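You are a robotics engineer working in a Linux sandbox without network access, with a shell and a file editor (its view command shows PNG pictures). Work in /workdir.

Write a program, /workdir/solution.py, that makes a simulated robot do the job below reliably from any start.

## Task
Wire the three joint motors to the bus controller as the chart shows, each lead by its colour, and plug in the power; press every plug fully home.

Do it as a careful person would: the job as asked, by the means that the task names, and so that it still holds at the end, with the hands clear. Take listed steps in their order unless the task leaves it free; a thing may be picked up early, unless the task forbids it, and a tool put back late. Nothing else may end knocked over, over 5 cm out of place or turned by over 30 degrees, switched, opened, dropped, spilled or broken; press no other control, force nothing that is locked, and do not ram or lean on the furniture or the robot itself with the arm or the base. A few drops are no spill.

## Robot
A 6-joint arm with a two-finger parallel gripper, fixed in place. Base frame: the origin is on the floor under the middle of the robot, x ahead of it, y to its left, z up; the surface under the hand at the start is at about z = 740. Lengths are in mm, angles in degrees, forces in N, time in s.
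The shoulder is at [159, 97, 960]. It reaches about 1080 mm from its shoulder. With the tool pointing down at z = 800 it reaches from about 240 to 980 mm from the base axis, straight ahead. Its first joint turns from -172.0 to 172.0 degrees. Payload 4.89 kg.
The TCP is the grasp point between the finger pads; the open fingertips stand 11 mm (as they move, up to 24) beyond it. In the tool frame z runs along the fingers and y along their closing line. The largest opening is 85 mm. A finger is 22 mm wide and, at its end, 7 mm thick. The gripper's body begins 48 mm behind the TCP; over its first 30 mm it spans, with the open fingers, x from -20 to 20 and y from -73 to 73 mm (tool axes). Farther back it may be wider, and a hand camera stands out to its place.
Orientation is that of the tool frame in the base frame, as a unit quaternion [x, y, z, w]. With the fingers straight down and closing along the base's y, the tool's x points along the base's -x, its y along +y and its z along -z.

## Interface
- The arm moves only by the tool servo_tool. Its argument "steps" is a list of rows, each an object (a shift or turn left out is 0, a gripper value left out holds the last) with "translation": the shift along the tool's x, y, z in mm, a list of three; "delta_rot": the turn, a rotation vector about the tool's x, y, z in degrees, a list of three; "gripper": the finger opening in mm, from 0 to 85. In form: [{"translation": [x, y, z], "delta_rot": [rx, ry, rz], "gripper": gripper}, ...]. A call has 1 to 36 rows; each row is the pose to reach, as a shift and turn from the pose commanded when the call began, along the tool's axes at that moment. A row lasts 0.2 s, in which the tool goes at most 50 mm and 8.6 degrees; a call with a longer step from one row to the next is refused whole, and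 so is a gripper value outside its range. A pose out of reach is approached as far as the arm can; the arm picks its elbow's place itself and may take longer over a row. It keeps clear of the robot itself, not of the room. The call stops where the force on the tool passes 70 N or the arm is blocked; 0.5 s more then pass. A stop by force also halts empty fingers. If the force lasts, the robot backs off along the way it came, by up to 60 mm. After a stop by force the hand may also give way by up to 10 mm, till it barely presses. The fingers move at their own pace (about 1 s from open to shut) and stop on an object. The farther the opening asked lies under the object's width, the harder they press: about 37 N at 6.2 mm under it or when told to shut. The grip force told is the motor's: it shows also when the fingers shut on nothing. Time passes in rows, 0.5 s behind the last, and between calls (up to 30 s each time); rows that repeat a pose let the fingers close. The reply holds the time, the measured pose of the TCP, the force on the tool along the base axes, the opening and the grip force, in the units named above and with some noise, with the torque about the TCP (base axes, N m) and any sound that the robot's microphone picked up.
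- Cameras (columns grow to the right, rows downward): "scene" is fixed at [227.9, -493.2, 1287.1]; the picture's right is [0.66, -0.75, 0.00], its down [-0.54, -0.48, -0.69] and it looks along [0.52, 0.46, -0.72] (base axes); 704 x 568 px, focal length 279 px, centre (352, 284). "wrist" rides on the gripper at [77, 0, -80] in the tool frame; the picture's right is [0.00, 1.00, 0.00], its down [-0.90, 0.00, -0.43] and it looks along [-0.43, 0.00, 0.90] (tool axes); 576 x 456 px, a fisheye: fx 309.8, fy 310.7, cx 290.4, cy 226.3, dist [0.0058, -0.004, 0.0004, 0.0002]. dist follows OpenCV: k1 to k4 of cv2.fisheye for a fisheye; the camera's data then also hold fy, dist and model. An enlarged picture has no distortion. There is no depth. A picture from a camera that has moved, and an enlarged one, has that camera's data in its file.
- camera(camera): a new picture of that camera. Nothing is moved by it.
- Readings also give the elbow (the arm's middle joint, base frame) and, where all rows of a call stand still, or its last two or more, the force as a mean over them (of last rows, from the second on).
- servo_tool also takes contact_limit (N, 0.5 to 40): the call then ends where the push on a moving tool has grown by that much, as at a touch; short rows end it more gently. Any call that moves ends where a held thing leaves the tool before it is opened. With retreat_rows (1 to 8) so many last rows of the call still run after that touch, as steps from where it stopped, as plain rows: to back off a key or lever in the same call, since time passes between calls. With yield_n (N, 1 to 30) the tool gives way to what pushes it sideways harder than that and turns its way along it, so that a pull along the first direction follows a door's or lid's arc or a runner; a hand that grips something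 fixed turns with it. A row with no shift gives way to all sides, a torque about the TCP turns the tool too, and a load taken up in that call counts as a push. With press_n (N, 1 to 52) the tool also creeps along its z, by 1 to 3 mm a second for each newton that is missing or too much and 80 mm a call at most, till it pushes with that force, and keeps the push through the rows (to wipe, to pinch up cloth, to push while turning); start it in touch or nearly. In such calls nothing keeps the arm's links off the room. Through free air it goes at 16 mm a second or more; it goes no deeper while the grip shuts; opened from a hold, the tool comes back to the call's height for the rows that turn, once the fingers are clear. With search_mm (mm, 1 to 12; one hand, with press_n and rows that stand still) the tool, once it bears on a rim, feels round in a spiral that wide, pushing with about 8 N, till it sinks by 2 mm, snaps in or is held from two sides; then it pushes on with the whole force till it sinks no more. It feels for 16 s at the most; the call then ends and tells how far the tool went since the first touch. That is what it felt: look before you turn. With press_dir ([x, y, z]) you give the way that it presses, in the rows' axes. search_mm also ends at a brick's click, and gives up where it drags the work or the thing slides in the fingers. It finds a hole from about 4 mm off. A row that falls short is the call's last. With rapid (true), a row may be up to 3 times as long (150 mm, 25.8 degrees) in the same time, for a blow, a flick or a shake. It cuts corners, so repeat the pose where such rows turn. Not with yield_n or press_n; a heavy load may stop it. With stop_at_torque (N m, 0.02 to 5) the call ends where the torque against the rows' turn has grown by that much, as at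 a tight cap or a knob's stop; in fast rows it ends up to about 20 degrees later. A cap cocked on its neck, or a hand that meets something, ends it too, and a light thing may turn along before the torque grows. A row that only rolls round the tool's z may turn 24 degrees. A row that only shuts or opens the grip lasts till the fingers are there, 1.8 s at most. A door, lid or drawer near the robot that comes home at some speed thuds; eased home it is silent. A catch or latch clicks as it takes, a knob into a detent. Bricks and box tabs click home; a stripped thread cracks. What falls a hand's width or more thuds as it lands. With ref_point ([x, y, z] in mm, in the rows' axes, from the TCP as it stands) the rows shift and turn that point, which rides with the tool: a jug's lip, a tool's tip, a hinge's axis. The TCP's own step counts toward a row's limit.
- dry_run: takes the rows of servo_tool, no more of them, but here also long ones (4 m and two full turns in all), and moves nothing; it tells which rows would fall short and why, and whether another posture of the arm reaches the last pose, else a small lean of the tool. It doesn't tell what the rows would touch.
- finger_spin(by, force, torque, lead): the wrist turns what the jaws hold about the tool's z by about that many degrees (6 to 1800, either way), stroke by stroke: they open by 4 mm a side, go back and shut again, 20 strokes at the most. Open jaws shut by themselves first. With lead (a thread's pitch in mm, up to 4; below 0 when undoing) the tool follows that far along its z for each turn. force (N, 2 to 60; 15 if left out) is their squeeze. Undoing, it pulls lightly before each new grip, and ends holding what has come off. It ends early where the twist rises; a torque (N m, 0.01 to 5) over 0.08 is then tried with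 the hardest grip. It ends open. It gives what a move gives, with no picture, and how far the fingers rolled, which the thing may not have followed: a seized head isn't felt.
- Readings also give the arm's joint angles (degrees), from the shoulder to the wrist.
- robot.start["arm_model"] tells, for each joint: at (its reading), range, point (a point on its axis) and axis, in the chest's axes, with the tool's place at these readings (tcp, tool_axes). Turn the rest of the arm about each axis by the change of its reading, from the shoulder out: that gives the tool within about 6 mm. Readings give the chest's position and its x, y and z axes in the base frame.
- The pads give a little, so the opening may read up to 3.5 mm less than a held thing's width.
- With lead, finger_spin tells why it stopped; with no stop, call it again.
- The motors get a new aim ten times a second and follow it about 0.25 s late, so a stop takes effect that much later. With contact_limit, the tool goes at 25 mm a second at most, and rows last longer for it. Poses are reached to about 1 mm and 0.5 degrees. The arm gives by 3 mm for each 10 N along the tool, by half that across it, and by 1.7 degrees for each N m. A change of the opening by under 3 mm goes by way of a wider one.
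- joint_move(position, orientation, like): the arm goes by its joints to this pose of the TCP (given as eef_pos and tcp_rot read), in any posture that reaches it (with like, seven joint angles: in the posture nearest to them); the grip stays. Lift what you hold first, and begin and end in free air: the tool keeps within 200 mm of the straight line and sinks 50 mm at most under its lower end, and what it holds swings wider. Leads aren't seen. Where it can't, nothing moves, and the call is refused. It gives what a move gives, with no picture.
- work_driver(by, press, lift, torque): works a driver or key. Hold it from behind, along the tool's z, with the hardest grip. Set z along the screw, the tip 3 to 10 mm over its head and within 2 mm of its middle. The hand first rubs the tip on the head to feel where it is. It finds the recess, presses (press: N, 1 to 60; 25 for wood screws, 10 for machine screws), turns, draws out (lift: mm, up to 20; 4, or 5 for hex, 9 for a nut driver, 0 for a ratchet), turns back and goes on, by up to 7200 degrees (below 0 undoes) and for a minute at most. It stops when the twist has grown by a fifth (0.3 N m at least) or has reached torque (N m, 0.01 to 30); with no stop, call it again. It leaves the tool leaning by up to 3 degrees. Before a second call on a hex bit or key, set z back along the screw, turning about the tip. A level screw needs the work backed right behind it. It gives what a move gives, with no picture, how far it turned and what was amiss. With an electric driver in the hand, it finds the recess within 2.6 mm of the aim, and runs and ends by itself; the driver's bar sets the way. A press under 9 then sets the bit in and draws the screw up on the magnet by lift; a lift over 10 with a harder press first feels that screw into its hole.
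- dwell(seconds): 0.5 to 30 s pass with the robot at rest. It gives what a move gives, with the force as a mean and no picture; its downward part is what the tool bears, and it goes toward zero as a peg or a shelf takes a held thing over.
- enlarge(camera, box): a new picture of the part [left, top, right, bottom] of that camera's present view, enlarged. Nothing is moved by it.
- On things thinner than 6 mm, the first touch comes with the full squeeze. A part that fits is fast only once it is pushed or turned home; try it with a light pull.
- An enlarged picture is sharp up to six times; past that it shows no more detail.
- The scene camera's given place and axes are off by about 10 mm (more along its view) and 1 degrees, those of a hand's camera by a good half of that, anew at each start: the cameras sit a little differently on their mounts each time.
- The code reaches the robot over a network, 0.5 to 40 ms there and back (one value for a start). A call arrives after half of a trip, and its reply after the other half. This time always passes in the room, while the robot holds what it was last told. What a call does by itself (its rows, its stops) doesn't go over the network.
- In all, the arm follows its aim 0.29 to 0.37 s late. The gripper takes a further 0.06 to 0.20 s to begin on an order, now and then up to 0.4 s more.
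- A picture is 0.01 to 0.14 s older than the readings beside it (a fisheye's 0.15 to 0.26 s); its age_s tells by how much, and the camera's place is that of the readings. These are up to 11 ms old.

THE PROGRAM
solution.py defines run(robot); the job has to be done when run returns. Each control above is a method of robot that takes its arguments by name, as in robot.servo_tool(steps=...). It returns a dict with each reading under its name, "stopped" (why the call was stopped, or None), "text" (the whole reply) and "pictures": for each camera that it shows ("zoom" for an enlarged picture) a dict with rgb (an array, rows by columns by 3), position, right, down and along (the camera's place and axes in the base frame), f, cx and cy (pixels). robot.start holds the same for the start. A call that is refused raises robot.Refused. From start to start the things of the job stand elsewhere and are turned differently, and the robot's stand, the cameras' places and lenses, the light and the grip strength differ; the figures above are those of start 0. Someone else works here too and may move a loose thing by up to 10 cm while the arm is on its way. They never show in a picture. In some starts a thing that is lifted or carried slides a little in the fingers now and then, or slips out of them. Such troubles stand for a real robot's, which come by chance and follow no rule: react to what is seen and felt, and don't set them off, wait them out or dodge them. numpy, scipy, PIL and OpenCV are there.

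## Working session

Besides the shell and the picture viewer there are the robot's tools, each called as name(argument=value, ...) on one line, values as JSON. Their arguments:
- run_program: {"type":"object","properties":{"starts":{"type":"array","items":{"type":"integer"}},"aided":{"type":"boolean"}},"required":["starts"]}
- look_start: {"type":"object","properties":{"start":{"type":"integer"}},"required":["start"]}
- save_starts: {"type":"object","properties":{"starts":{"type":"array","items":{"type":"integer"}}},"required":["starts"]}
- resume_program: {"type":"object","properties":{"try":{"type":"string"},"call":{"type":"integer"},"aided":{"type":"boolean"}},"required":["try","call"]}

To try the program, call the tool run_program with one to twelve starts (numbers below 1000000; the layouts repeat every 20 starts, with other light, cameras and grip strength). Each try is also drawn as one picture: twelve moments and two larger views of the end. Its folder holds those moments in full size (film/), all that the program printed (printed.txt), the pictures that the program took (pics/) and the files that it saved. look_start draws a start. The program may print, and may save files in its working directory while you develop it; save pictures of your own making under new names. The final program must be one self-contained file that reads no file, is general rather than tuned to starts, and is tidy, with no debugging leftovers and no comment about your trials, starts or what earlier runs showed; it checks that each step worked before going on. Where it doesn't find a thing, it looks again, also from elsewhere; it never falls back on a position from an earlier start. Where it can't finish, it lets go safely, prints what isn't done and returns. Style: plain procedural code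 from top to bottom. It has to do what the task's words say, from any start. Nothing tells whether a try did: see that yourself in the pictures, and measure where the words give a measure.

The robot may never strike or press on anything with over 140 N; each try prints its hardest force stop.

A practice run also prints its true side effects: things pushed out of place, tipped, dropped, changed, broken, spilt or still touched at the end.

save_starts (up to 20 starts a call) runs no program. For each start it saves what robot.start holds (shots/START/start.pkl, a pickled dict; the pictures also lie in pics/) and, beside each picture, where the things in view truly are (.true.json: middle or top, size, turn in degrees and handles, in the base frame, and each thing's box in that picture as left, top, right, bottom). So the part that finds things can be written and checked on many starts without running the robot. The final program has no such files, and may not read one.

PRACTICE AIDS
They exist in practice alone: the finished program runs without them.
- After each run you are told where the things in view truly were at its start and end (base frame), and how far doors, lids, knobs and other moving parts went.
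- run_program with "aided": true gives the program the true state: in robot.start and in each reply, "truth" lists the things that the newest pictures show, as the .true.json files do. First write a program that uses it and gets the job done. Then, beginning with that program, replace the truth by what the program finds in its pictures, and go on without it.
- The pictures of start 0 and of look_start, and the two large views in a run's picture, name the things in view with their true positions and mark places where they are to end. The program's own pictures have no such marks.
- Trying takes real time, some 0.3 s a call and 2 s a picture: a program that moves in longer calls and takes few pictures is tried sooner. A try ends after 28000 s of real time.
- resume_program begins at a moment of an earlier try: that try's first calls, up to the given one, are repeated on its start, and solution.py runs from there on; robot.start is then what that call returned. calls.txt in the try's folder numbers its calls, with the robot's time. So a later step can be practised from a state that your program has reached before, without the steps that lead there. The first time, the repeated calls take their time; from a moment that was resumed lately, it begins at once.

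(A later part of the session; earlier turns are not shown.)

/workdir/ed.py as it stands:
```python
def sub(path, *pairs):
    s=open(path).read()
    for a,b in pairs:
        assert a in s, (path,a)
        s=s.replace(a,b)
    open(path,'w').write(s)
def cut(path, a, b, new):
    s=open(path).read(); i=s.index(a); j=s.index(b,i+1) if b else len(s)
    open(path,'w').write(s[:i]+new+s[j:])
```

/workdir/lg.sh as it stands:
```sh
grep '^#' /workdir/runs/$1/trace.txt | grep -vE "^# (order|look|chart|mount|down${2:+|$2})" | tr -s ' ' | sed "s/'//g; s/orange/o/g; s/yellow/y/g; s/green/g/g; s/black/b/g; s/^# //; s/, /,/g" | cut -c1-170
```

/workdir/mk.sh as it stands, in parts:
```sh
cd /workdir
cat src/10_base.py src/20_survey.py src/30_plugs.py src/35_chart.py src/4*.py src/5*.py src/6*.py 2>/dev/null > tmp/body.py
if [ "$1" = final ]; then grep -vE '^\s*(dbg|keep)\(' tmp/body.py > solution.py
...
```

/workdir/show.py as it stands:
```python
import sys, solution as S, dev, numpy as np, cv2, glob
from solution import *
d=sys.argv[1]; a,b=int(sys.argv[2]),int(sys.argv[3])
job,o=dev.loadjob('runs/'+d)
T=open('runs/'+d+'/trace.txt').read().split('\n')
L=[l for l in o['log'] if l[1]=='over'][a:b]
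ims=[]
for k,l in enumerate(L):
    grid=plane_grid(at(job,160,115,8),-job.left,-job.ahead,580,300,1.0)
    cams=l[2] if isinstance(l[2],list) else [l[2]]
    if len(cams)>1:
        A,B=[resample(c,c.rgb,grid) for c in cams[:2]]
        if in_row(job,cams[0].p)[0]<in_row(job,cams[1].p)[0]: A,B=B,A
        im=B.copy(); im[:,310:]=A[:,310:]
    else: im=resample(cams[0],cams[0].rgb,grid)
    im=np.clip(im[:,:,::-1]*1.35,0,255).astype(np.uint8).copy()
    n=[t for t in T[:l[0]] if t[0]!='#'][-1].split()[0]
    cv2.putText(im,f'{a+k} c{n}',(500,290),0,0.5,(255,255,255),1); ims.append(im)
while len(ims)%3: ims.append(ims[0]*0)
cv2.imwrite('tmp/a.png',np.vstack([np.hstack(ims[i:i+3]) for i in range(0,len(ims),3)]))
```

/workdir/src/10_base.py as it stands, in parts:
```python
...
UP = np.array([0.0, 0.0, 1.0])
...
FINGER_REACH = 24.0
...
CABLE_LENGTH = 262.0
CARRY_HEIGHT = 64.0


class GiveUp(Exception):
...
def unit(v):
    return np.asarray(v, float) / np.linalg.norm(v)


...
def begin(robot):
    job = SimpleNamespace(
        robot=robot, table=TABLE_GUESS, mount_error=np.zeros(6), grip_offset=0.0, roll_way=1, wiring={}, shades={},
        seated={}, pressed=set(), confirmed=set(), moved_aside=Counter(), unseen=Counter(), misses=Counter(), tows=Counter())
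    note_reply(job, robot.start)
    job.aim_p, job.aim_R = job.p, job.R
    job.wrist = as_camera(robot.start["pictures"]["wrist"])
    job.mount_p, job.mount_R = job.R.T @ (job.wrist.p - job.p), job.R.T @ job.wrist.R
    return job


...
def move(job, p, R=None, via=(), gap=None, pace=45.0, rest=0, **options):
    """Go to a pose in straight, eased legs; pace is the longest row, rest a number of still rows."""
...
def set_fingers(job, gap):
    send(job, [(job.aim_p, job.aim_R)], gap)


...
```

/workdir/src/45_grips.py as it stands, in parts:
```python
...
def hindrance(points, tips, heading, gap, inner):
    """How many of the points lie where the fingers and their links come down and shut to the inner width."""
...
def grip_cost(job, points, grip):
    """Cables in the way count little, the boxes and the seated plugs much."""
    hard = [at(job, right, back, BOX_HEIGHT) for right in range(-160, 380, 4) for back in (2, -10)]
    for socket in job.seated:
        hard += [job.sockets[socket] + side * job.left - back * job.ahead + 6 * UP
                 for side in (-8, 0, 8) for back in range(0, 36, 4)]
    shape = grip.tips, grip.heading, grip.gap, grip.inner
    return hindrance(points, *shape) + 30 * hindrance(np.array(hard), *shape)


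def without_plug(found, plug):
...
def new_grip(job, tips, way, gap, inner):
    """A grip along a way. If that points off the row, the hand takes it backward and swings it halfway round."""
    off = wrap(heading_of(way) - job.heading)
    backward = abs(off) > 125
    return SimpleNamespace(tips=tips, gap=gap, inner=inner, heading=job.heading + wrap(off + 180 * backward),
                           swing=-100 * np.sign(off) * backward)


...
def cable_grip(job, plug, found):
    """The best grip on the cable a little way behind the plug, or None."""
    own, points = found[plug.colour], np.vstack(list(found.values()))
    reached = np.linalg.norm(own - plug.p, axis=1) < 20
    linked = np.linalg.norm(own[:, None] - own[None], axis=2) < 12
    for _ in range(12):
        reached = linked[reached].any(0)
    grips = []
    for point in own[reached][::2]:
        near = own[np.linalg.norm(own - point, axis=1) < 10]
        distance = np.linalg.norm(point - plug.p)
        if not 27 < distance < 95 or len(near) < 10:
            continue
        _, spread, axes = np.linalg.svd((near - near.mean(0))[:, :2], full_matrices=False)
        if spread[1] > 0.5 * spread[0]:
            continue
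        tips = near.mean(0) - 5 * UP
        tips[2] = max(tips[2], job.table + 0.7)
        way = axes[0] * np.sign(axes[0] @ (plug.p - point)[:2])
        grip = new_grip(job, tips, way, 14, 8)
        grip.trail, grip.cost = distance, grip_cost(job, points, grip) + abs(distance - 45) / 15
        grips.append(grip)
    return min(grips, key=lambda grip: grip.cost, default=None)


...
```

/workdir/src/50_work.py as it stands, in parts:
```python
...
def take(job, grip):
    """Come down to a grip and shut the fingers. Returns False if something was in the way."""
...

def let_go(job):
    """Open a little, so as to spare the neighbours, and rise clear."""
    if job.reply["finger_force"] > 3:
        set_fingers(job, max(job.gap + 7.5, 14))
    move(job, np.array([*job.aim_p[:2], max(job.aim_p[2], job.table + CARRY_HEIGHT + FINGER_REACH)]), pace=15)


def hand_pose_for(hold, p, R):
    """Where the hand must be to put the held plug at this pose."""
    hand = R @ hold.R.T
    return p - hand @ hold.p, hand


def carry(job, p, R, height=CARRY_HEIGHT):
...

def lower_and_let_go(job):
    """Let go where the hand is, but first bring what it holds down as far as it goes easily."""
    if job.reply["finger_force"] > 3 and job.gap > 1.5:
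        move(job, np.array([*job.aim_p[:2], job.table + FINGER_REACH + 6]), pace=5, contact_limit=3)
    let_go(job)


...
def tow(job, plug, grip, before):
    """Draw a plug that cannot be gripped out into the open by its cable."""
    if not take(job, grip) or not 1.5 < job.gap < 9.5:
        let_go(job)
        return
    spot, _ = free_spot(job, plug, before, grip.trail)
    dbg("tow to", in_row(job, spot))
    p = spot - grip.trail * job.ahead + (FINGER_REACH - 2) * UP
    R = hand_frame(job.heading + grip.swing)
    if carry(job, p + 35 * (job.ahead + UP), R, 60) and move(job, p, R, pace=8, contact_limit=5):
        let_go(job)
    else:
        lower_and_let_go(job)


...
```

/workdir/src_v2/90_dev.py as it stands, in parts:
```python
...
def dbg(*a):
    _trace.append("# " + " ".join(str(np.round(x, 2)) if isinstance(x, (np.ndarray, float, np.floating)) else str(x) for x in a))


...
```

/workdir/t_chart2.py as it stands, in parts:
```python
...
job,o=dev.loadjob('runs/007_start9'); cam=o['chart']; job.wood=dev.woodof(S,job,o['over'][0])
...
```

```bash
cd /workdir && grep -n "stopped" runs/017_start149/trace.txt | cut -c1-260 | tail -20; echo; N=$(grep -n "79" runs/017_start149/trace.txt | grep -i "force" | head -1 | cut -d: -f1); echo $N; sed -n "$((N-32)),$((N+3))p" runs/017_start149/trace.txt | cut -c1-230
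```

```text
219:162 281.1 do_step>insert>move>send n=12 {'contact_limit': 9} aim[233.6  17.4  65.2] at[233.3  26.1  65.3] F[-0.3  1.  -1.3] gap 14.6 [-72, 42, 0, 83, 125, 90, -26] ["stopped in row 7: the force on the tool changed by as much as was asked; the commanded pos
546:391 661.2 do_step>insert>move>send n=12 {'contact_limit': 9} aim[197.5  17.2  61.9] at[197.1  27.7  63. ] F[-1.   2.8 -1. ] gap 14.6 [-70, 40, 0, 90, 134, 88, -25] ["stopped in row 7: the force on the tool changed by as much as was asked; the commanded pos
568:409 685.0 close_views>place_camera>move>send n=12 {} aim[-58.5  35.  121.8] at[78.8 36.6 85. ] F[-2.4 -1.3 -1.5] gap 78.5 [-59, 37, 0, 90, 128, 93, -12] ['heard: pop', 'stopped in row 7: the force on the tool passed its limit at 79 N (the readings are from
712:529 841.6 tow>take>move>send n=5 {'contact_limit': 4} aim[270.8  65.7  24.7] at[270.4  65.5  24.1] F[ 0.5 -0.4  0.2] gap 14.5 [-76, 43, 0, 89, 132, 90, -6] ["stopped in row 5: the force on the tool changed by as much as was asked; the commanded pose now li
718:533 848.2 tow>carry>move>send n=5 {'contact_limit': 6} aim[278.   60.2  80. ] at[275.2  63.7  81.2] F[-0.1  3.1  0.6] gap 2.9 [-76, 39, 0, 87, 125, 90, -19] ["stopped in row 5: the force on the tool changed by as much as was asked; the commanded pose now l

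568
382 646.4 take_plug>take>set_fingers>send n=1 {} aim[133.5 101.7  29.7] at[133.7 101.3  29.3] F[-0.2 -0.1  0.4] gap 14.8 [-66, 36, 0, 102, 138, 90, 18] []
383 649.4 insert>carry>move>send n=7 {'contact_limit': 6} aim[133.5 101.7  84. ] at[134.2 100.7  83.4] F[ 1.6 -0.1 -0.4] gap 14.8 [-66, 31, 0, 100, 131, 90, 18] []
384 653.8 insert>carry>move>send n=12 {'contact_limit': 6} aim[197.5  41.2  84. ] at[198.5  41.   84.1] F[-1.1  0.6 -1.1] gap 15.3 [-70, 37, 0, 91, 132, 88, -25] []
385 655.4 insert>carry>move>send n=3 {'contact_limit': 6} aim[197.5  41.2  61.4] at[197.9  41.2  61.5] F[-0.4  0.8 -0.2] gap 14.6 [-70, 39, 0, 92, 135, 88, -25] []
386 do_step>insert>see_hold>look_closely enlarge
# hold [ 1.69  0.05 -1.24] [-0.    2.52 -0.09] 1.0
387 656.3 insert>creep>move>send n=1 {'contact_limit': 6} aim[197.5  38.7  61.5] at[198.1  39.3  61.4] F[ 0.1  0.6 -0.5] gap 14.6 [-70, 39, 0, 92, 136, 88, -25] []
388 657.3 insert>creep>move>send n=2 {'contact_limit': 6} aim[197.5  36.2  61.6] at[197.8  36.4  61.5] F[-0.1  1.1  0.1] gap 14.6 [-70, 39, 0, 92, 136, 88, -25] []
389 658.2 insert>creep>move>send n=1 {'contact_limit': 6} aim[197.5  33.7  61.8] at[197.8  34.4  61.3] F[-0.8  0.5  0.2] gap 14.6 [-70, 39, 0, 91, 136, 88, -25] []
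390 659.2 insert>creep>move>send n=2 {'contact_limit': 6} aim[197.5  31.2  61.9] at[196.4  30.9  61.4] F[-0.6  0.3  0.3] gap 14.6 [-70, 40, 0, 91, 135, 88, -25] []
391 661.2 do_step>insert>move>send n=12 {'contact_limit': 9} aim[197.5  17.2  61.9] at[197.1  27.7  63. ] F[-1.   2.8 -1. ] gap 14.6 [-70, 40, 0, 90, 134, 88, -25] ["stopped in row 7: the force on the tool changed by as much as wa
# pushed [-12.45   0.39   1.1 ] [-2.83  0.99 -1.  ]
392 662.8 do_step>insert>move>send n=5 {} aim[197.5  42.2  61.9] at[197.4  41.5  63.1] F[-0.8 -0.1 -0.4] gap 14.6 [-70, 38, 0, 93, 136, 87, -25] []
393 do_step>insert>see_hold>look_closely enlarge
# hold [ 1.03 -0.11 -0.99] [-0.01  0.76 -0.05] 1.0
394 664.0 insert>creep>move>send n=2 {'contact_limit': 6} aim[197.5  39.6  62.4] at[197.8  38.9  62.8] F[-0.2  0.1  0.9] gap 14.6 [-70, 39, 0, 92, 136, 87, -25] []
395 664.8 insert>creep>move>send n=1 {'contact_limit': 6} aim[197.5  37.   63. ] at[197.6  35.8  63. ] F[-0.9  0.1  0.6] gap 14.6 [-70, 39, 0, 92, 136, 87, -25] []
396 665.7 insert>creep>move>send n=1 {'contact_limit': 6} aim[197.4  34.3  63.5] at[197.7  33.6  62.8] F[-0.6  1.2 -0.3] gap 14.6 [-70, 39, 0, 92, 136, 88, -25] []
397 666.5 insert>creep>move>send n=1 {'contact_limit': 6} aim[197.4  31.7  64.1] at[197.5  31.7  64.4] F[-1.2  0.4  0.7] gap 14.6 [-70, 39, 0, 91, 136, 88, -25] []
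398 669.5 do_step>insert>move>send n=12 {'contact_limit': 9} aim[197.4  17.7  64.1] at[197.5  20.8  63.2] F[-0.9  8.8 -1. ] gap 14.6 [-70, 40, 0, 89, 134, 88, -24] []
# pushed [-5.07 -0.08 -0.89] [-8.77  0.86 -1.  ]
399 671.0 insert>press_home>move>send n=4 {} aim[197.4  16.2  64.1] at[197.7  19.7  63.3] F[-0.7 10.7 -0.8] gap 14.6 [-70, 41, 0, 88, 134, 88, -24] []
400 672.2 insert>press_home>move>send n=3 {} aim[197.4  15.2  64.1] at[197.6  19.5  63.4] F[-0.3 12.5 -0.6] gap 14.6 [-69, 41, 0, 88, 134, 88, -24] []
401 673.5 insert>press_home>move>send n=3 {} aim[197.4  14.2  64.1] at[197.5  19.   63.4] F[-0.2 13.1 -0.3] gap 14.6 [-69, 41, 0, 88, 134, 88, -24] []
402 674.7 insert>press_home>move>send n=3 {} aim[197.4  13.2  64.1] at[197.5  18.7  63.4] F[-1.9 15.5  0.4] gap 14.6 [-69, 41, 0, 88, 133, 88, -24] []
403 675.9 insert>press_home>move>send n=3 {} aim[197.4  12.2  64.1] at[197.5  18.   63.3] F[-1.6 17.5  0.8] gap 14.6 [-69, 41, 0, 88, 133, 88, -24] []
404 677.1 insert>press_home>move>send n=3 {} aim[197.4  11.2  64.1] at[197.4  17.4  63.3] F[-1.5 18.7  1.4] gap 14.6 [-69, 41, 0, 88, 133, 88, -24] []
405 678.4 insert>press_home>move>send n=3 {} aim[197.4  10.2  64.1] at[197.4  16.3  63.3] F[-0.8 19.7  2. ] gap 14.6 [-69, 41, 0, 87, 133, 88, -24] ['heard: snap']
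# pressed True [-0.62 -0.01 -0.79]
406 679.8 insert>press_home>move>send n=4 {} aim[197.4  16.3  64.1] at[197.5  16.8  63. ] F[-3.   2.5 -2.2] gap 14.6 [-70, 41, 0, 88, 134, 87, -24] []
407 681.4 do_step>let_go>set_fingers>send n=1 {} aim[197.4  16.3  64.1] at[197.1  17.5  62.9] F[ 0.2  3.3 -0.7] gap 21.4 [-69, 41, 0, 88, 134, 88, -24] []
408 682.6 do_step>let_go>move>send n=3 {} aim[197.4  16.3  88. ] at[196.5  17.3  86.7] F[-1.8  3.5 -1.9] gap 22.1 [-69, 39, 0, 87, 131, 88, -24] []
409 685.0 close_views>place_camera>move>send n=12 {} aim[-58.5  35.  121.8] at[78.8 36.6 85. ] F[-2.4 -1.3 -1.5] gap 78.5 [-59, 37, 0, 90, 128, 93, -12] ['heard: pop', 'stopped in row 7: the force on the tool passed its limit at 7
410 make_sure>check_socket>close_views>look_closely enlarge
411 687.1 close_views>place_camera>move>send n=7 {} aim[ 26.5 -50.  144.8] at[ 24.2 -49.2 148.4] F[-0.2 -0.   0.2] gap 84.8 [-54, 43, 0, 68, 111, 90, -10] []
412 make_sure>check_socket>close_views>look_closely enlarge
```

```bash
cd /workdir && cat > tmp/q.py <<'E'
import glob,re,numpy as np
F=[]
for d in sorted(glob.glob('runs/01[3-7]*')):
    try: T=open(d+'/trace.txt').read().split('\n')
    except: continue
    for l in T:
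        if 'let_go>move' in l:
            m=re.search(r' F\[([^\]]*)\]',l); f=np.array(m.group(1).split(),float)
            F.append((np.linalg.norm(f),d,l.split()[0],f))
F.sort(key=lambda t:-t[0])
print(len(F)); 
for t in F[:14]: print(t)
print(np.percentile([t[0] for t in F],[50,90,99]))
E
python3 tmp/q.py
```

```text
382
(np.float64(4.370354676682432), 'runs/017_start149', '408', array([-1.8,  3.5, -1.9]))
(np.float64(2.16794833886788), 'runs/017_start150', '416', array([ 1.8,  0.5, -1.1]))
(np.float64(2.0615528128088303), 'runs/017_start149', '502', array([-0.6,  1. , -1.7]))
(np.float64(1.944222209522358), 'runs/015_start15', '221', array([ 1.9, -0.4, -0.1]))
(np.float64(1.8000000000000003), 'runs/016_start2', '395', array([-0.8,  0.2, -1.6]))
(np.float64(1.772004514666935), 'runs/017_start149', '571', array([-0.4,  1.7, -0.3]))
(np.float64(1.70293863659264), 'runs/017_start156', '256', array([-0.5,  1.1, -1.2]))
(np.float64(1.6792855623746665), 'runs/017_start154', '260', array([-1.3, -0.8,  0.7]))
(np.float64(1.5937377450509227), 'runs/013_start4', '192', array([ 0.6, -1.3, -0.7]))
(np.float64(1.5329709716755893), 'runs/015_start7', '87', array([-0.3, -0.1, -1.5]))
(np.float64(1.5297058540778357), 'runs/017_start144', '350', array([-1.3,  0.1, -0.8]))
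(np.float64(1.5165750888103102), 'runs/017_start156', '94', array([ 1.3,  0.6, -0.5]))
(np.float64(1.5066519173319364), 'runs/016_start19', '126', array([-1.1, -0.5, -0.9]))
(np.float64(1.4594519519326423), 'runs/017_start143', '131', array([-0.1,  1.4,  0.4]))
[0.7415892  1.27279221 1.82740222]
```

```bash
cd /workdir && cat > tmp/e.py <<'E'
from ed import *
cut('src/50_work.py','def let_go(job):','def hand_pose_for','''def let_go(job):
    """Open a little, so as to spare the neighbours, and rise clear; give way to a cable that hangs on a finger."""
    if job.reply["finger_force"] > 3:
        set_fingers(job, max(job.gap + 7.5, 14))
    for _ in range(8):
        top = np.array([*job.aim_p[:2], max(job.aim_p[2], job.table + CLEAR_HEIGHT + FINGER_REACH)])
        if move(job, top, pace=15, rest=3, contact_limit=4) and np.linalg.norm(job.force) < 2.5:
            return
        dbg("hooked", job.force)
        move(job, job.aim_p + 14 * unit(job.force * [1, 1, 0.3] + 0.01), pace=8, contact_limit=4)


''')
sub('src/10_base.py',('CARRY_HEIGHT = 64.0\n','CARRY_HEIGHT = 64.0\nCLEAR_HEIGHT = 115.0\n'),
 ('''        seated={}, pressed=set(), confirmed=set(), moved_aside=Counter(), unseen=Counter(), misses=Counter(), tows=Counter())''',
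  '''        seated={}, pressed=set(), confirmed=set(), failed_grips=[], moved_aside=Counter(), unseen=Counter(),
        misses=Counter(), tows=Counter())'''))
sub('src/45_grips.py',
('''    shape = grip.tips, grip.heading, grip.gap, grip.inner
    return hindrance(points, *shape) + 30 * hindrance(np.array(hard), *shape)
''','''    shape = grip.tips, grip.heading, grip.gap, grip.inner
    repeats = sum(np.linalg.norm(grip.tips - tips) < 6 for tips in job.failed_grips)
    return hindrance(points, *shape) + 30 * hindrance(np.array(hard), *shape) + 8 * repeats
'''),
('"""Cables in the way count little, the boxes and the seated plugs much."""','"""Cables in the way count little, the boxes and the seated plugs much; so does a grip that failed before."""'),
('''        tips = near.mean(0) - 5 * UP
        tips[2] = max(tips[2], job.table + 0.7)
        way = axes[0] * np.sign(axes[0] @ (plug.p - point)[:2])
        grip = new_grip(job, tips, way, 14, 8)
        grip.trail, grip.cost = distance, grip_cost(job, points, grip) + abs(distance - 45) / 15
        grips.append(grip)
''','''        for depth, risk in ((12, 0), (6, 6)):
            tips = near.mean(0) - depth * UP
            tips[2] = max(tips[2], job.table + 0.7)
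            grip = new_grip(job, tips, axes[0] * np.sign(axes[0] @ (plug.p - point)[:2]), 14, 8)
            grip.trail, grip.cost = distance, grip_cost(job, points, grip) + abs(distance - 45) / 15 + risk
            grips.append(grip)
'''))
sub('src/50_work.py',('''    if not take(job, grip) or not 1.5 < job.gap < 9.5:
        let_go(job)
''','''    if not take(job, grip) or not 1.5 < job.gap < 9.5:
        job.failed_grips.append(grip.tips)
        let_go(job)
'''),('''    else:
        lower_and_let_go(job)


# ---------------------------------------------------------------- plugging in''','''    else:
        job.failed_grips.append(grip.tips)
        lower_and_let_go(job)


# ---------------------------------------------------------------- plugging in'''))
sub('src/60_main.py',('''        let_go(job)
        job.misses[colour] += 1
''','''        job.failed_grips.append(grip.tips)
        job.misses[colour] += 1
        let_go(job)
'''))
E
PYTHONPATH=. python3 tmp/e.py && sh mk.sh
```

```text
(no output)
```

run_program(starts=[160,161,163,164,165,169,170,171,176,178], aided=true)

```text
start 160: the program ran to its end; ended at 565 s after 369 calls; force stops 0; side effects: none; picture: runs/018_start160/film.png
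truly, at the start (base frame, mm): orange lead middle [475.0, -196.0, 743.0]; orange plug middle [568.0, -228.0, 746.0], turned -136.0 degrees; orange plug middle [505.0, -290.0, 746.0], turned -136.0 degrees; yellow lead middle [361.0, -256.0, 744.0]; yellow plug middle [443.0, -309.0, 746.0], turned -149.0 degrees; yellow plug middle [368.0, -355.0, 747.0], turned -150.0 degrees; green lead middle [379.0, -317.0, 743.0]; green plug middle [438.0, -396.0, 746.0], turned -170.0 degrees; green plug middle [351.0, -412.0, 746.0], turned -170.0 degrees; power lead middle [627.0, -146.0, 749.0]; black plug middle [638.0, -203.0, 746.0], turned -137.0 degrees
truly, at the end (base frame, mm): orange lead middle [488.0, -317.0, 773.0]; orange plug middle [606.0, -310.0, 782.0], turned -135.0 degrees; orange plug middle [481.0, -435.0, 782.0], turned -135.0 degrees; yellow lead middle [445.0, -353.0, 770.0]; yellow plug middle [552.0, -364.0, 782.0], turned -135.0 degrees; yellow plug middle [456.0, -460.0, 782.0], turned -135.0 degrees; green lead middle [412.0, -391.0, 770.0]; green plug middle [527.0, -389.0, 782.0], turned -135.0 degrees; green plug middle [410.0, -505.0, 782.0], turned -135.0 degrees; power lead middle [608.0, -197.0, 760.0]; black plug middle [634.0, -279.0, 782.0], turned -135.0 degrees; wiring chart middle [728.0, -631.0, 873.0], turned -148.0 degrees
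Done: every plug is home.

start 161: the program ran to its end; ended at 657 s after 427 calls; force stops 0; side effects: none; picture: runs/018_start161/film.png
truly, at the start (base frame, mm): orange lead middle [399.0, -334.0, 743.0]; orange plug middle [499.0, -335.0, 746.0], turned -118.0 degrees; orange plug middle [454.0, -417.0, 746.0], turned -118.0 degrees; yellow lead middle [386.0, -323.0, 744.0]; yellow plug middle [470.0, -380.0, 746.0], turned -148.0 degrees; yellow plug middle [395.0, -413.0, 746.0], turned -142.0 degrees; green lead middle [214.0, -527.0, 743.0]; green plug middle [312.0, -533.0, 746.0], turned -120.0 degrees; green plug middle [267.0, -609.0, 746.0], turned -120.0 degrees; power lead middle [538.0, -229.0, 749.0]; black plug middle [529.0, -297.0, 746.0], turned -137.0 degrees
truly, at the end (base frame, mm): orange lead middle [416.0, -392.0, 769.0]; orange plug middle [535.0, -381.0, 782.0], turned -135.0 degrees; orange plug middle [411.0, -505.0, 782.0], turned -135.0 degrees; yellow lead middle [381.0, -423.0, 772.0]; yellow plug middle [481.0, -434.0, 782.0], turned -135.0 degrees; yellow plug middle [385.0, -531.0, 782.0], turned -135.0 degrees; green lead middle [341.0, -461.0, 779.0]; green plug middle [456.0, -460.0, 782.0], turned -135.0 degrees; green plug middle [340.0, -576.0, 782.0], turned -135.0 degrees; power lead middle [539.0, -265.0, 761.0]; black plug middle [564.0, -350.0, 782.0], turned -135.0 degrees; wiring chart middle [577.0, -706.0, 873.0], turned -154.0 degrees
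Done: every plug is home.

start 163: the program ran to its end; ended at 571 s after 370 calls; force stops 0; side effects: none; picture: runs/018_start163/film.png
truly, at the start (base frame, mm): orange lead middle [604.0, -347.0, 743.0]; orange plug middle [697.0, -377.0, 746.0], turned -135.0 degrees; orange plug middle [635.0, -440.0, 746.0], turned -135.0 degrees; yellow lead middle [444.0, -365.0, 742.0]; yellow plug middle [518.0, -429.0, 746.0], turned -157.0 degrees; yellow plug middle [437.0, -463.0, 746.0], turned -157.0 degrees; green lead middle [271.0, -528.0, 742.0]; green plug middle [369.0, -540.0, 746.0], turned -123.0 degrees; green plug middle [320.0, -613.0, 746.0], turned -123.0 degrees; power lead middle [657.0, -335.0, 753.0]; black plug middle [657.0, -416.0, 746.0], turned -141.0 degrees
truly, at the end (base frame, mm): orange lead middle [524.0, -493.0, 772.0]; orange plug middle [641.0, -486.0, 782.0], turned -135.0 degrees; orange plug middle [517.0, -611.0, 782.0], turned -135.0 degrees; yellow lead middle [480.0, -529.0, 770.0]; yellow plug middle [588.0, -540.0, 782.0], turned -135.0 degrees; yellow plug middle [491.0, -636.0, 782.0], turned -135.0 degrees; green lead middle [448.0, -568.0, 769.0]; green plug middle [562.0, -566.0, 782.0], turned -135.0 degrees; green plug middle [446.0, -682.0, 782.0], turned -135.0 degrees; power lead middle [649.0, -364.0, 762.0]; black plug middle [670.0, -456.0, 782.0], turned -135.0 degrees; wiring chart middle [722.0, -789.0, 873.0], turned -129.0 degrees
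Done: every plug is home.

start 164: the program ran to its end; ended at 695 s after 445 calls; force stops 0; side effects: none; picture: runs/018_start164/film.png
truly, at the start (base frame, mm): orange lead middle [447.0, -352.0, 743.0]; orange plug middle [537.0, -376.0, 746.0], turned -126.0 degrees; orange plug middle [485.0, -447.0, 746.0], turned -126.0 degrees; yellow lead middle [348.0, -349.0, 743.0]; yellow plug middle [425.0, -409.0, 746.0], turned -154.0 degrees; yellow plug middle [347.0, -447.0, 747.0], turned -155.0 degrees; green lead middle [317.0, -457.0, 743.0]; green plug middle [399.0, -511.0, 746.0], turned -149.0 degrees; green plug middle [324.0, -556.0, 746.0], turned -149.0 degrees; power lead middle [567.0, -287.0, 749.0]; black plug middle [575.0, -363.0, 746.0], turned -128.0 degrees
truly, at the end (base frame, mm): orange lead middle [457.0, -420.0, 772.0]; orange plug middle [571.0, -416.0, 782.0], turned -135.0 degrees; orange plug middle [446.0, -540.0, 782.0], turned -135.0 degrees; yellow lead middle [410.0, -459.0, 768.0]; yellow plug middle [517.0, -470.0, 782.0], turned -135.0 degrees; yellow plug middle [420.0, -566.0, 782.0], turned -135.0 degrees; green lead middle [377.0, -497.0, 768.0]; green plug middle [491.0, -495.0, 782.0], turned -135.0 degrees; green plug middle [375.0, -611.0, 782.0], turned -135.0 degrees; power lead middle [574.0, -301.0, 760.0]; black plug middle [599.0, -385.0, 782.0], turned -135.0 degrees; wiring chart middle [704.0, -698.0, 873.0], turned -116.0 degrees
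Done: every plug is home.

start 165: the program ran to its end; ended at 584 s after 369 calls; force stops 0; side effects: none; picture: runs/018_start165/film.png
truly, at the start (base frame, mm): orange lead middle [440.0, -272.0, 743.0]; orange plug middle [536.0, -293.0, 746.0], turned -129.0 degrees; orange plug middle [481.0, -361.0, 746.0], turned -129.0 degrees; yellow lead middle [404.0, -207.0, 744.0]; yellow plug middle [461.0, -288.0, 747.0], turned -171.0 degrees; yellow plug middle [373.0, -300.0, 746.0], turned -171.0 degrees; green lead middle [305.0, -428.0, 743.0]; green plug middle [398.0, -395.0, 746.0], turned -97.0 degrees; green plug middle [388.0, -482.0, 746.0], turned -97.0 degrees; power lead middle [577.0, -186.0, 749.0]; black plug middle [560.0, -251.0, 746.0], turned -142.0 degrees
truly, at the end (base frame, mm): orange lead middle [453.0, -353.0, 774.0]; orange plug middle [570.0, -346.0, 782.0], turned -135.0 degrees; orange plug middle [446.0, -470.0, 782.0], turned -135.0 degrees; yellow lead middle [409.0, -388.0, 771.0]; yellow plug middle [516.0, -399.0, 782.0], turned -135.0 degrees; yellow plug middle [420.0, -495.0, 782.0], turned -135.0 degrees; green lead middle [376.0, -426.0, 770.0]; green plug middle [491.0, -425.0, 782.0], turned -135.0 degrees; green plug middle [375.0, -541.0, 782.0], turned -135.0 degrees; power lead middle [574.0, -229.0, 761.0]; black plug middle [599.0, -314.0, 782.0], turned -135.0 degrees; wiring chart middle [665.0, -677.0, 873.0], turned -143.0 degrees
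Done: every plug is home.

start 169: the program ran to its end; ended at 602 s after 396 calls; force stops 0; side effects: none; picture: runs/018_start169/film.png
truly, at the start (base frame, mm): orange lead middle [458.0, -378.0, 744.0]; orange plug middle [545.0, -416.0, 746.0], turned -142.0 degrees; orange plug middle [481.0, -476.0, 746.0], turned -142.0 degrees; yellow lead middle [426.0, -396.0, 743.0]; yellow plug middle [505.0, -451.0, 746.0], turned -150.0 degrees; yellow plug middle [430.0, -495.0, 746.0], turned -153.0 degrees; green lead middle [310.0, -561.0, 743.0]; green plug middle [408.0, -563.0, 746.0], turned -118.0 degrees; green plug middle [367.0, -641.0, 746.0], turned -118.0 degrees; power lead middle [576.0, -333.0, 749.0]; black plug middle [576.0, -396.0, 746.0], turned -133.0 degrees
truly, at the end (base frame, mm): orange lead middle [453.0, -494.0, 773.0]; orange plug middle [571.0, -487.0, 782.0], turned -135.0 degrees; orange plug middle [446.0, -611.0, 782.0], turned -135.0 degrees; yellow lead middle [410.0, -529.0, 770.0]; yellow plug middle [517.0, -541.0, 782.0], turned -135.0 degrees; yellow plug middle [421.0, -636.0, 782.0], turned -135.0 degrees; green lead middle [377.0, -568.0, 770.0]; green plug middle [491.0, -566.0, 782.0], turned -135.0 degrees; green plug middle [375.0, -682.0, 782.0], turned -135.0 degrees; power lead middle [573.0, -372.0, 760.0]; black plug middle [599.0, -456.0, 782.0], turned -135.0 degrees
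Done: every plug is home.

start 170: the program ran to its end; ended at 787 s after 495 calls; force stops 0; side effects: none; picture: runs/018_start170/film.png
truly, at the start (base frame, mm): orange lead middle [589.0, -277.0, 743.0]; orange plug middle [684.0, -300.0, 746.0], turned -130.0 degrees; orange plug middle [627.0, -368.0, 746.0], turned -130.0 degrees; yellow lead middle [517.0, -262.0, 744.0]; yellow plug middle [614.0, -284.0, 747.0], turned -128.0 degrees; yellow plug middle [557.0, -352.0, 746.0], turned -129.0 degrees; green lead middle [416.0, -356.0, 743.0]; green plug middle [503.0, -402.0, 746.0], turned -145.0 degrees; green plug middle [431.0, -454.0, 746.0], turned -145.0 degrees; power lead middle [721.0, -190.0, 749.0]; black plug middle [720.0, -254.0, 746.0], turned -139.0 degrees
truly, at the end (base frame, mm): orange lead middle [594.0, -352.0, 773.0]; orange plug middle [712.0, -345.0, 782.0], turned -135.0 degrees; orange plug middle [588.0, -469.0, 782.0], turned -135.0 degrees; yellow lead middle [551.0, -388.0, 770.0]; yellow plug middle [658.0, -399.0, 782.0], turned -135.0 degrees; yellow plug middle [562.0, -495.0, 782.0], turned -135.0 degrees; green lead middle [518.0, -426.0, 770.0]; green plug middle [633.0, -425.0, 782.0], turned -135.0 degrees; green plug middle [517.0, -540.0, 782.0], turned -136.0 degrees; power lead middle [714.0, -232.0, 760.0]; black plug middle [740.0, -314.0, 782.0], turned -135.0 degrees; wiring chart middle [828.0, -660.0, 873.0], turned -152.0 degrees
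Done: every plug is home.

start 171: the program ran to its end; ended at 636 s after 391 calls; force stops 0; side effects: none; picture: runs/018_start171/film.png
truly, at the start (base frame, mm): orange lead middle [494.0, -233.0, 743.0]; orange plug middle [583.0, -274.0, 746.0], turned -141.0 degrees; orange plug middle [515.0, -329.0, 746.0], turned -141.0 degrees; yellow lead middle [287.0, -405.0, 743.0]; yellow plug middle [386.0, -409.0, 746.0], turned -119.0 degrees; yellow plug middle [343.0, -486.0, 746.0], turned -119.0 degrees; green lead middle [191.0, -507.0, 743.0]; green plug middle [288.0, -525.0, 746.0], turned -127.0 degrees; green plug middle [235.0, -595.0, 746.0], turned -127.0 degrees; power lead middle [571.0, -282.0, 754.0]; black plug middle [572.0, -370.0, 746.0], turned -138.0 degrees
truly, at the end (base frame, mm): orange lead middle [453.0, -423.0, 773.0]; orange plug middle [570.0, -416.0, 782.0], turned -135.0 degrees; orange plug middle [446.0, -540.0, 782.0], turned -135.0 degrees; yellow lead middle [410.0, -459.0, 768.0]; yellow plug middle [517.0, -470.0, 782.0], turned -135.0 degrees; yellow plug middle [420.0, -566.0, 782.0], turned -135.0 degrees; green lead middle [377.0, -496.0, 771.0]; green plug middle [491.0, -495.0, 782.0], turned -135.0 degrees; green plug middle [375.0, -611.0, 782.0], turned -135.0 degrees; power lead middle [577.0, -295.0, 762.0]; black plug middle [599.0, -385.0, 782.0], turned -135.0 degrees
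Done: every plug is home.

start 176: the program ran to its end; ended at 727 s after 458 calls; force stops 0; side effects: none; picture: runs/018_start176/film.png
truly, at the start (base frame, mm): orange lead middle [469.0, -413.0, 744.0]; orange plug middle [565.0, -393.0, 746.0], turned -105.0 degrees; orange plug middle [543.0, -478.0, 746.0], turned -105.0 degrees; yellow lead middle [423.0, -461.0, 743.0]; yellow plug middle [508.0, -506.0, 747.0], turned -147.0 degrees; yellow plug middle [436.0, -561.0, 746.0], turned -146.0 degrees; green lead middle [318.0, -630.0, 743.0]; green plug middle [415.0, -645.0, 746.0], turned -125.0 degrees; green plug middle [364.0, -717.0, 746.0], turned -125.0 degrees; power lead middle [648.0, -338.0, 749.0]; black plug middle [648.0, -409.0, 746.0], turned -143.0 degrees
truly, at the end (base frame, mm): orange lead middle [524.0, -495.0, 771.0]; orange plug middle [641.0, -487.0, 782.0], turned -135.0 degrees; orange plug middle [517.0, -611.0, 783.0], turned -135.0 degrees; yellow lead middle [481.0, -530.0, 766.0]; yellow plug middle [587.0, -540.0, 782.0], turned -135.0 degrees; yellow plug middle [491.0, -637.0, 782.0], turned -135.0 degrees; green lead middle [465.0, -596.0, 822.0]; green plug middle [562.0, -566.0, 782.0], turned -135.0 degrees; green plug middle [446.0, -682.0, 782.0], turned -135.0 degrees; power lead middle [643.0, -374.0, 760.0]; black plug middle [670.0, -456.0, 782.0], turned -135.0 degrees; wiring chart middle [783.0, -779.0, 873.0], turned -144.0 degrees
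Done: every plug is home.

start 178: the program ran to its end; ended at 570 s after 371 calls; force stops 0; side effects: none; picture: runs/018_start178/film.png
truly, at the start (base frame, mm): orange lead middle [606.0, -374.0, 743.0]; orange plug middle [671.0, -447.0, 746.0], turned -165.0 degrees; orange plug middle [586.0, -470.0, 746.0], turned -165.0 degrees; yellow lead middle [476.0, -456.0, 743.0]; yellow plug middle [549.0, -523.0, 746.0], turned -159.0 degrees; yellow plug middle [466.0, -554.0, 746.0], turned -159.0 degrees; green lead middle [370.0, -672.0, 743.0]; green plug middle [468.0, -683.0, 746.0], turned -123.0 degrees; green plug middle [420.0, -757.0, 746.0], turned -123.0 degrees; power lead middle [718.0, -330.0, 749.0]; black plug middle [708.0, -396.0, 746.0], turned -141.0 degrees
truly, at the end (base frame, mm): orange lead middle [595.0, -494.0, 772.0]; orange plug middle [712.0, -486.0, 782.0], turned -135.0 degrees; orange plug middle [587.0, -611.0, 782.0], turned -135.0 degrees; yellow lead middle [551.0, -530.0, 769.0]; yellow plug middle [658.0, -540.0, 782.0], turned -135.0 degrees; yellow plug middle [562.0, -637.0, 782.0], turned -135.0 degrees; green lead middle [518.0, -567.0, 774.0]; green plug middle [633.0, -566.0, 782.0], turned -135.0 degrees; green plug middle [517.0, -682.0, 782.0], turned -135.0 degrees; power lead middle [715.0, -372.0, 762.0]; black plug middle [740.0, -456.0, 782.0], turned -135.0 degrees
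Done: every plug is home.
```

```bash
cd /workdir; for s in 160 161 163 164 165 169 170 171 176 178; do echo "== $s: $(sh lg.sh 018_start$s 'over|under|steps|pushed|socket|hold|pressed|seen|put' | tr '\n' ';' | cut -c1-600)"; done
```

```text
== 160: do y 2 ;do y 5 ;do g 3 ;do g 6 ;do o 4 ;do o 1 ;do b 0 ;peak MB 332 cpu s 46;
== 161: do o 4 aside;do y 2 ;do y 5 ;do g 3 ;do g 6 ;do o 1 ;do o 4 ;tow [179. 55. 0.7] 12.27;tow to [190. 56. 6.5];do o 4 ;tow [198.32 68.09 0.7 ] 32.23;tow to [176. 56. 6.5];do o 4 ;do b 0 ;peak MB 361 cpu s 46;
== 163: do g 6 ;do g 3 ;do y 5 ;do y 2 ;do o 4 ;do b 0 aside;do o 1 ;do b 0 ;peak MB 336 cpu s 32;
== 164: do g 3 aside;do o 4 aside;do y 2 ;do y 5 ;do g 6 ;do g 3 ;do o 4 ;tow [ 62.72 102.07 0.7 ] 12.05;tow to [50. 62. 6.5];do o 4 ;tow [ 58.44 106.49 0.7 ] 18.03;tow to [54. 88. 6.5];do o 4 ;do o 1 ;do b 0 ;peak MB 341 cpu s 42;
== 165: do g 6 ;do g 3 ;do o 4 aside;do y 5 ;do y 2 ;do o 4 ;do o 1 ;do b 0 ;peak MB 345 cpu s 34;
== 169: do o 4 aside;do y 5 ;do o 4 aside;tow [ 84.42 142.79 0.7 ] 12.33;tow to [ 64. 134. 6.5];do y 2 ;do g 6 ;do g 3 ;do o 4 ;do o 1 ;do b 0 ;peak MB 355 cpu s 38;
== 170: do g 3 aside;do o 4 aside;do y 5 ;do y 2 ;do g 6 ;do g 3 ;do o 4 ;do o 1 ;do b 0 ;do b 0 ;peak MB 282 cpu s 59;
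== 171: do y 5 ;do y 2 ;do g 3 ;do g 6 ;do b 0 aside;do o 4 ;do b 0 aside;do o 1 ;do b 0 ;peak MB 355 cpu s 39;
== 176: do y 2 aside;do o 4 aside;do y 2 ;do y 5 ;do g 3 ;do g 6 ;do o 1 ;do o 4 ;do o 4 ;tow [107.94 129.66 5.61] 14.29;tow to [56. 72. 6.5];do o 4 ;hooked [-1.3 1.1 -0.8];do b 0 ;peak MB 336 cpu s 52;
== 178: do y 2 aside;do o 1 ;do o 4 ;do y 5 ;do y 2 ;do g 3 ;do g 6 ;do b 0 ;peak MB 379 cpu s 44;
```

View /workdir/runs/018_start176/film.png

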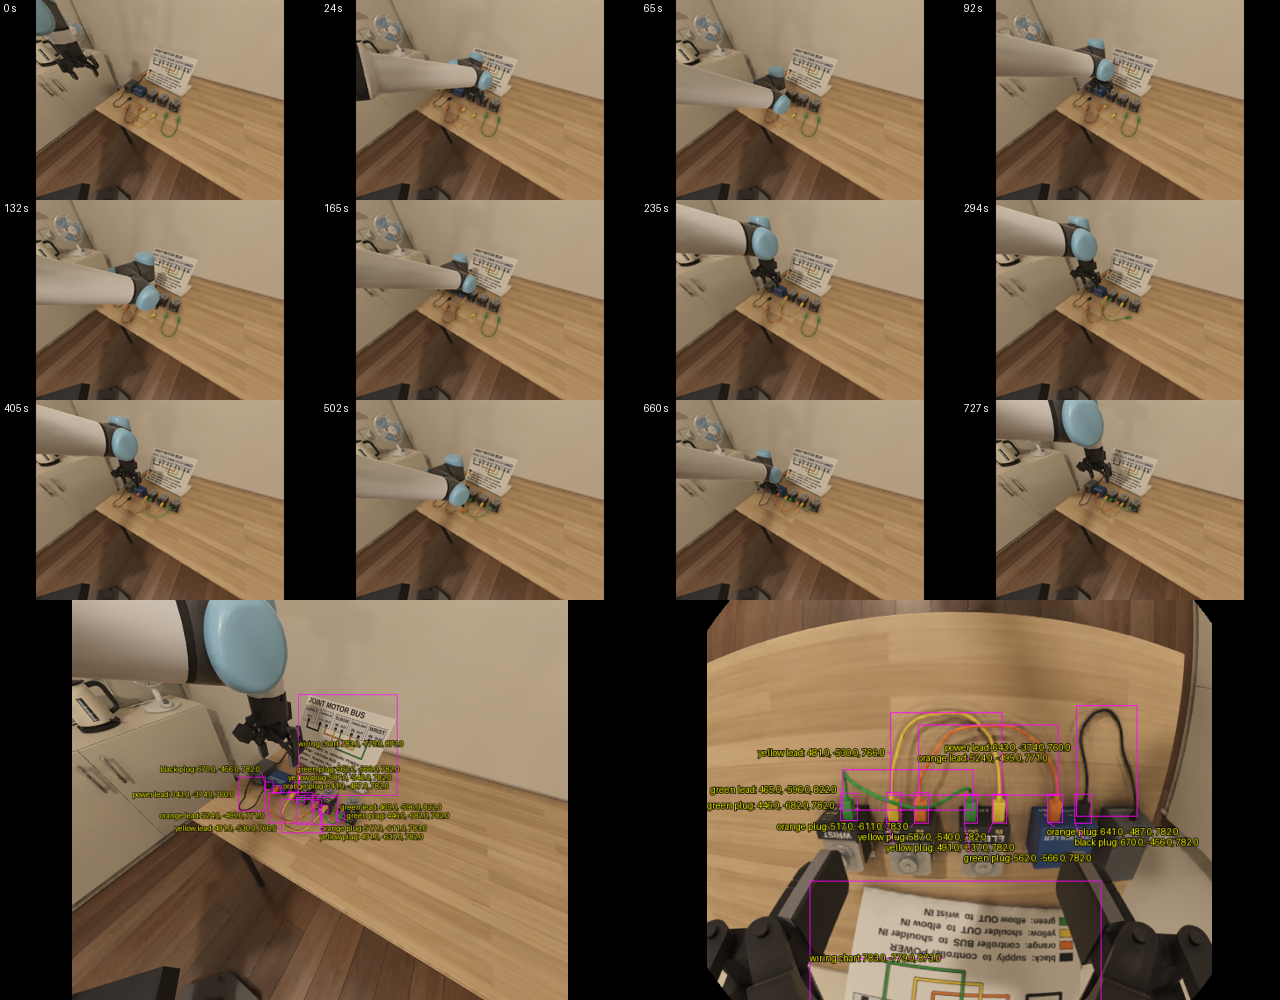

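```bash
cd /workdir && sh lg.sh 018_start176 'under|pushed|socket|hold|pressed' | tail -32; python3 show.py 018_start176 3 12
```

```text
steps [(gL,3),(oL,32),(oR,48),(gR,109)]
seen g [293.35 61.48 6.24] head 9.96 up [0. 0.01 1. ] 0.87 cost 0.0 23 [-2. -0. -3.74]
do g 3 
over {o: [(12,132,30,1.01),(94,82,45,0.87)],g: [(308,70,-45,1.08)],b: [(-40,60,0,0.81)]}
steps [(gR,1),(oL,61),(oR,76)]
seen g [308.88 70.25 6.09] head -48.04 up [0.01 0.02 1. ] 0.88 cost 0.0 23 [-2. -0. -3.59]
do g 6 
over {o: [(10,134,45,1.01),(94,82,45,0.88)],b: [(-40,62,0,0.81)]}
steps [(oL,31),(oR,46)]
seen o [ 10.32 132.82 6.5 ] head 36.62 up [ 0.01 -0. 1. ] 0.89 cost 0.0 23 [-2. 0. -4.]
do o 1 
over {o: [(138,66,-15,0.85)],b: [(-40,62,0,0.81)]}
steps [(oR,45)]
seen o [139.39 61.47 8.06] head -15.33 up [-0.11 -0.02 0.99] 0.8 cost 9.05 23 [ 0.99 0. -4.11]
do o 4 
put at [178. 56. 6.5] 0
over {o: [(140,56,-30,0.9)],b: [(-40,60,0,0.81)]}
steps [(oR,45)]
seen o [138.84 56.99 9.09] head -22.74 up [-0.19 -0. 0.98] 0.79 cost 28.96 23 [-1.96 -0. -3.61]
do o 4 
tow [107.94 129.66 5.61] 14.29
tow to [56. 72. 6.5]
over {o: [(140,98,-45,0.98)],b: [(-40,60,0,0.81)]}
steps [(oR,0)]
seen o [139.77 100.47 10.12] head -50.93 up [-0.23 -0.02 0.97] 0.94 cost 9.2 23 [-4.87 1.5 -2.86]
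do o 4 
hooked [-1.3 1.1 -0.8]
over {b: [(-40,60,0,0.81)]}
steps [(bR,0)]
seen b [-39.11 61.57 6.15] head -7.79 up [-0.01 -0.01 1. ] 0.63 cost 0.0 23 [-2. 0. -3.65]
do b 0 
peak MB 336 cpu s 52
```

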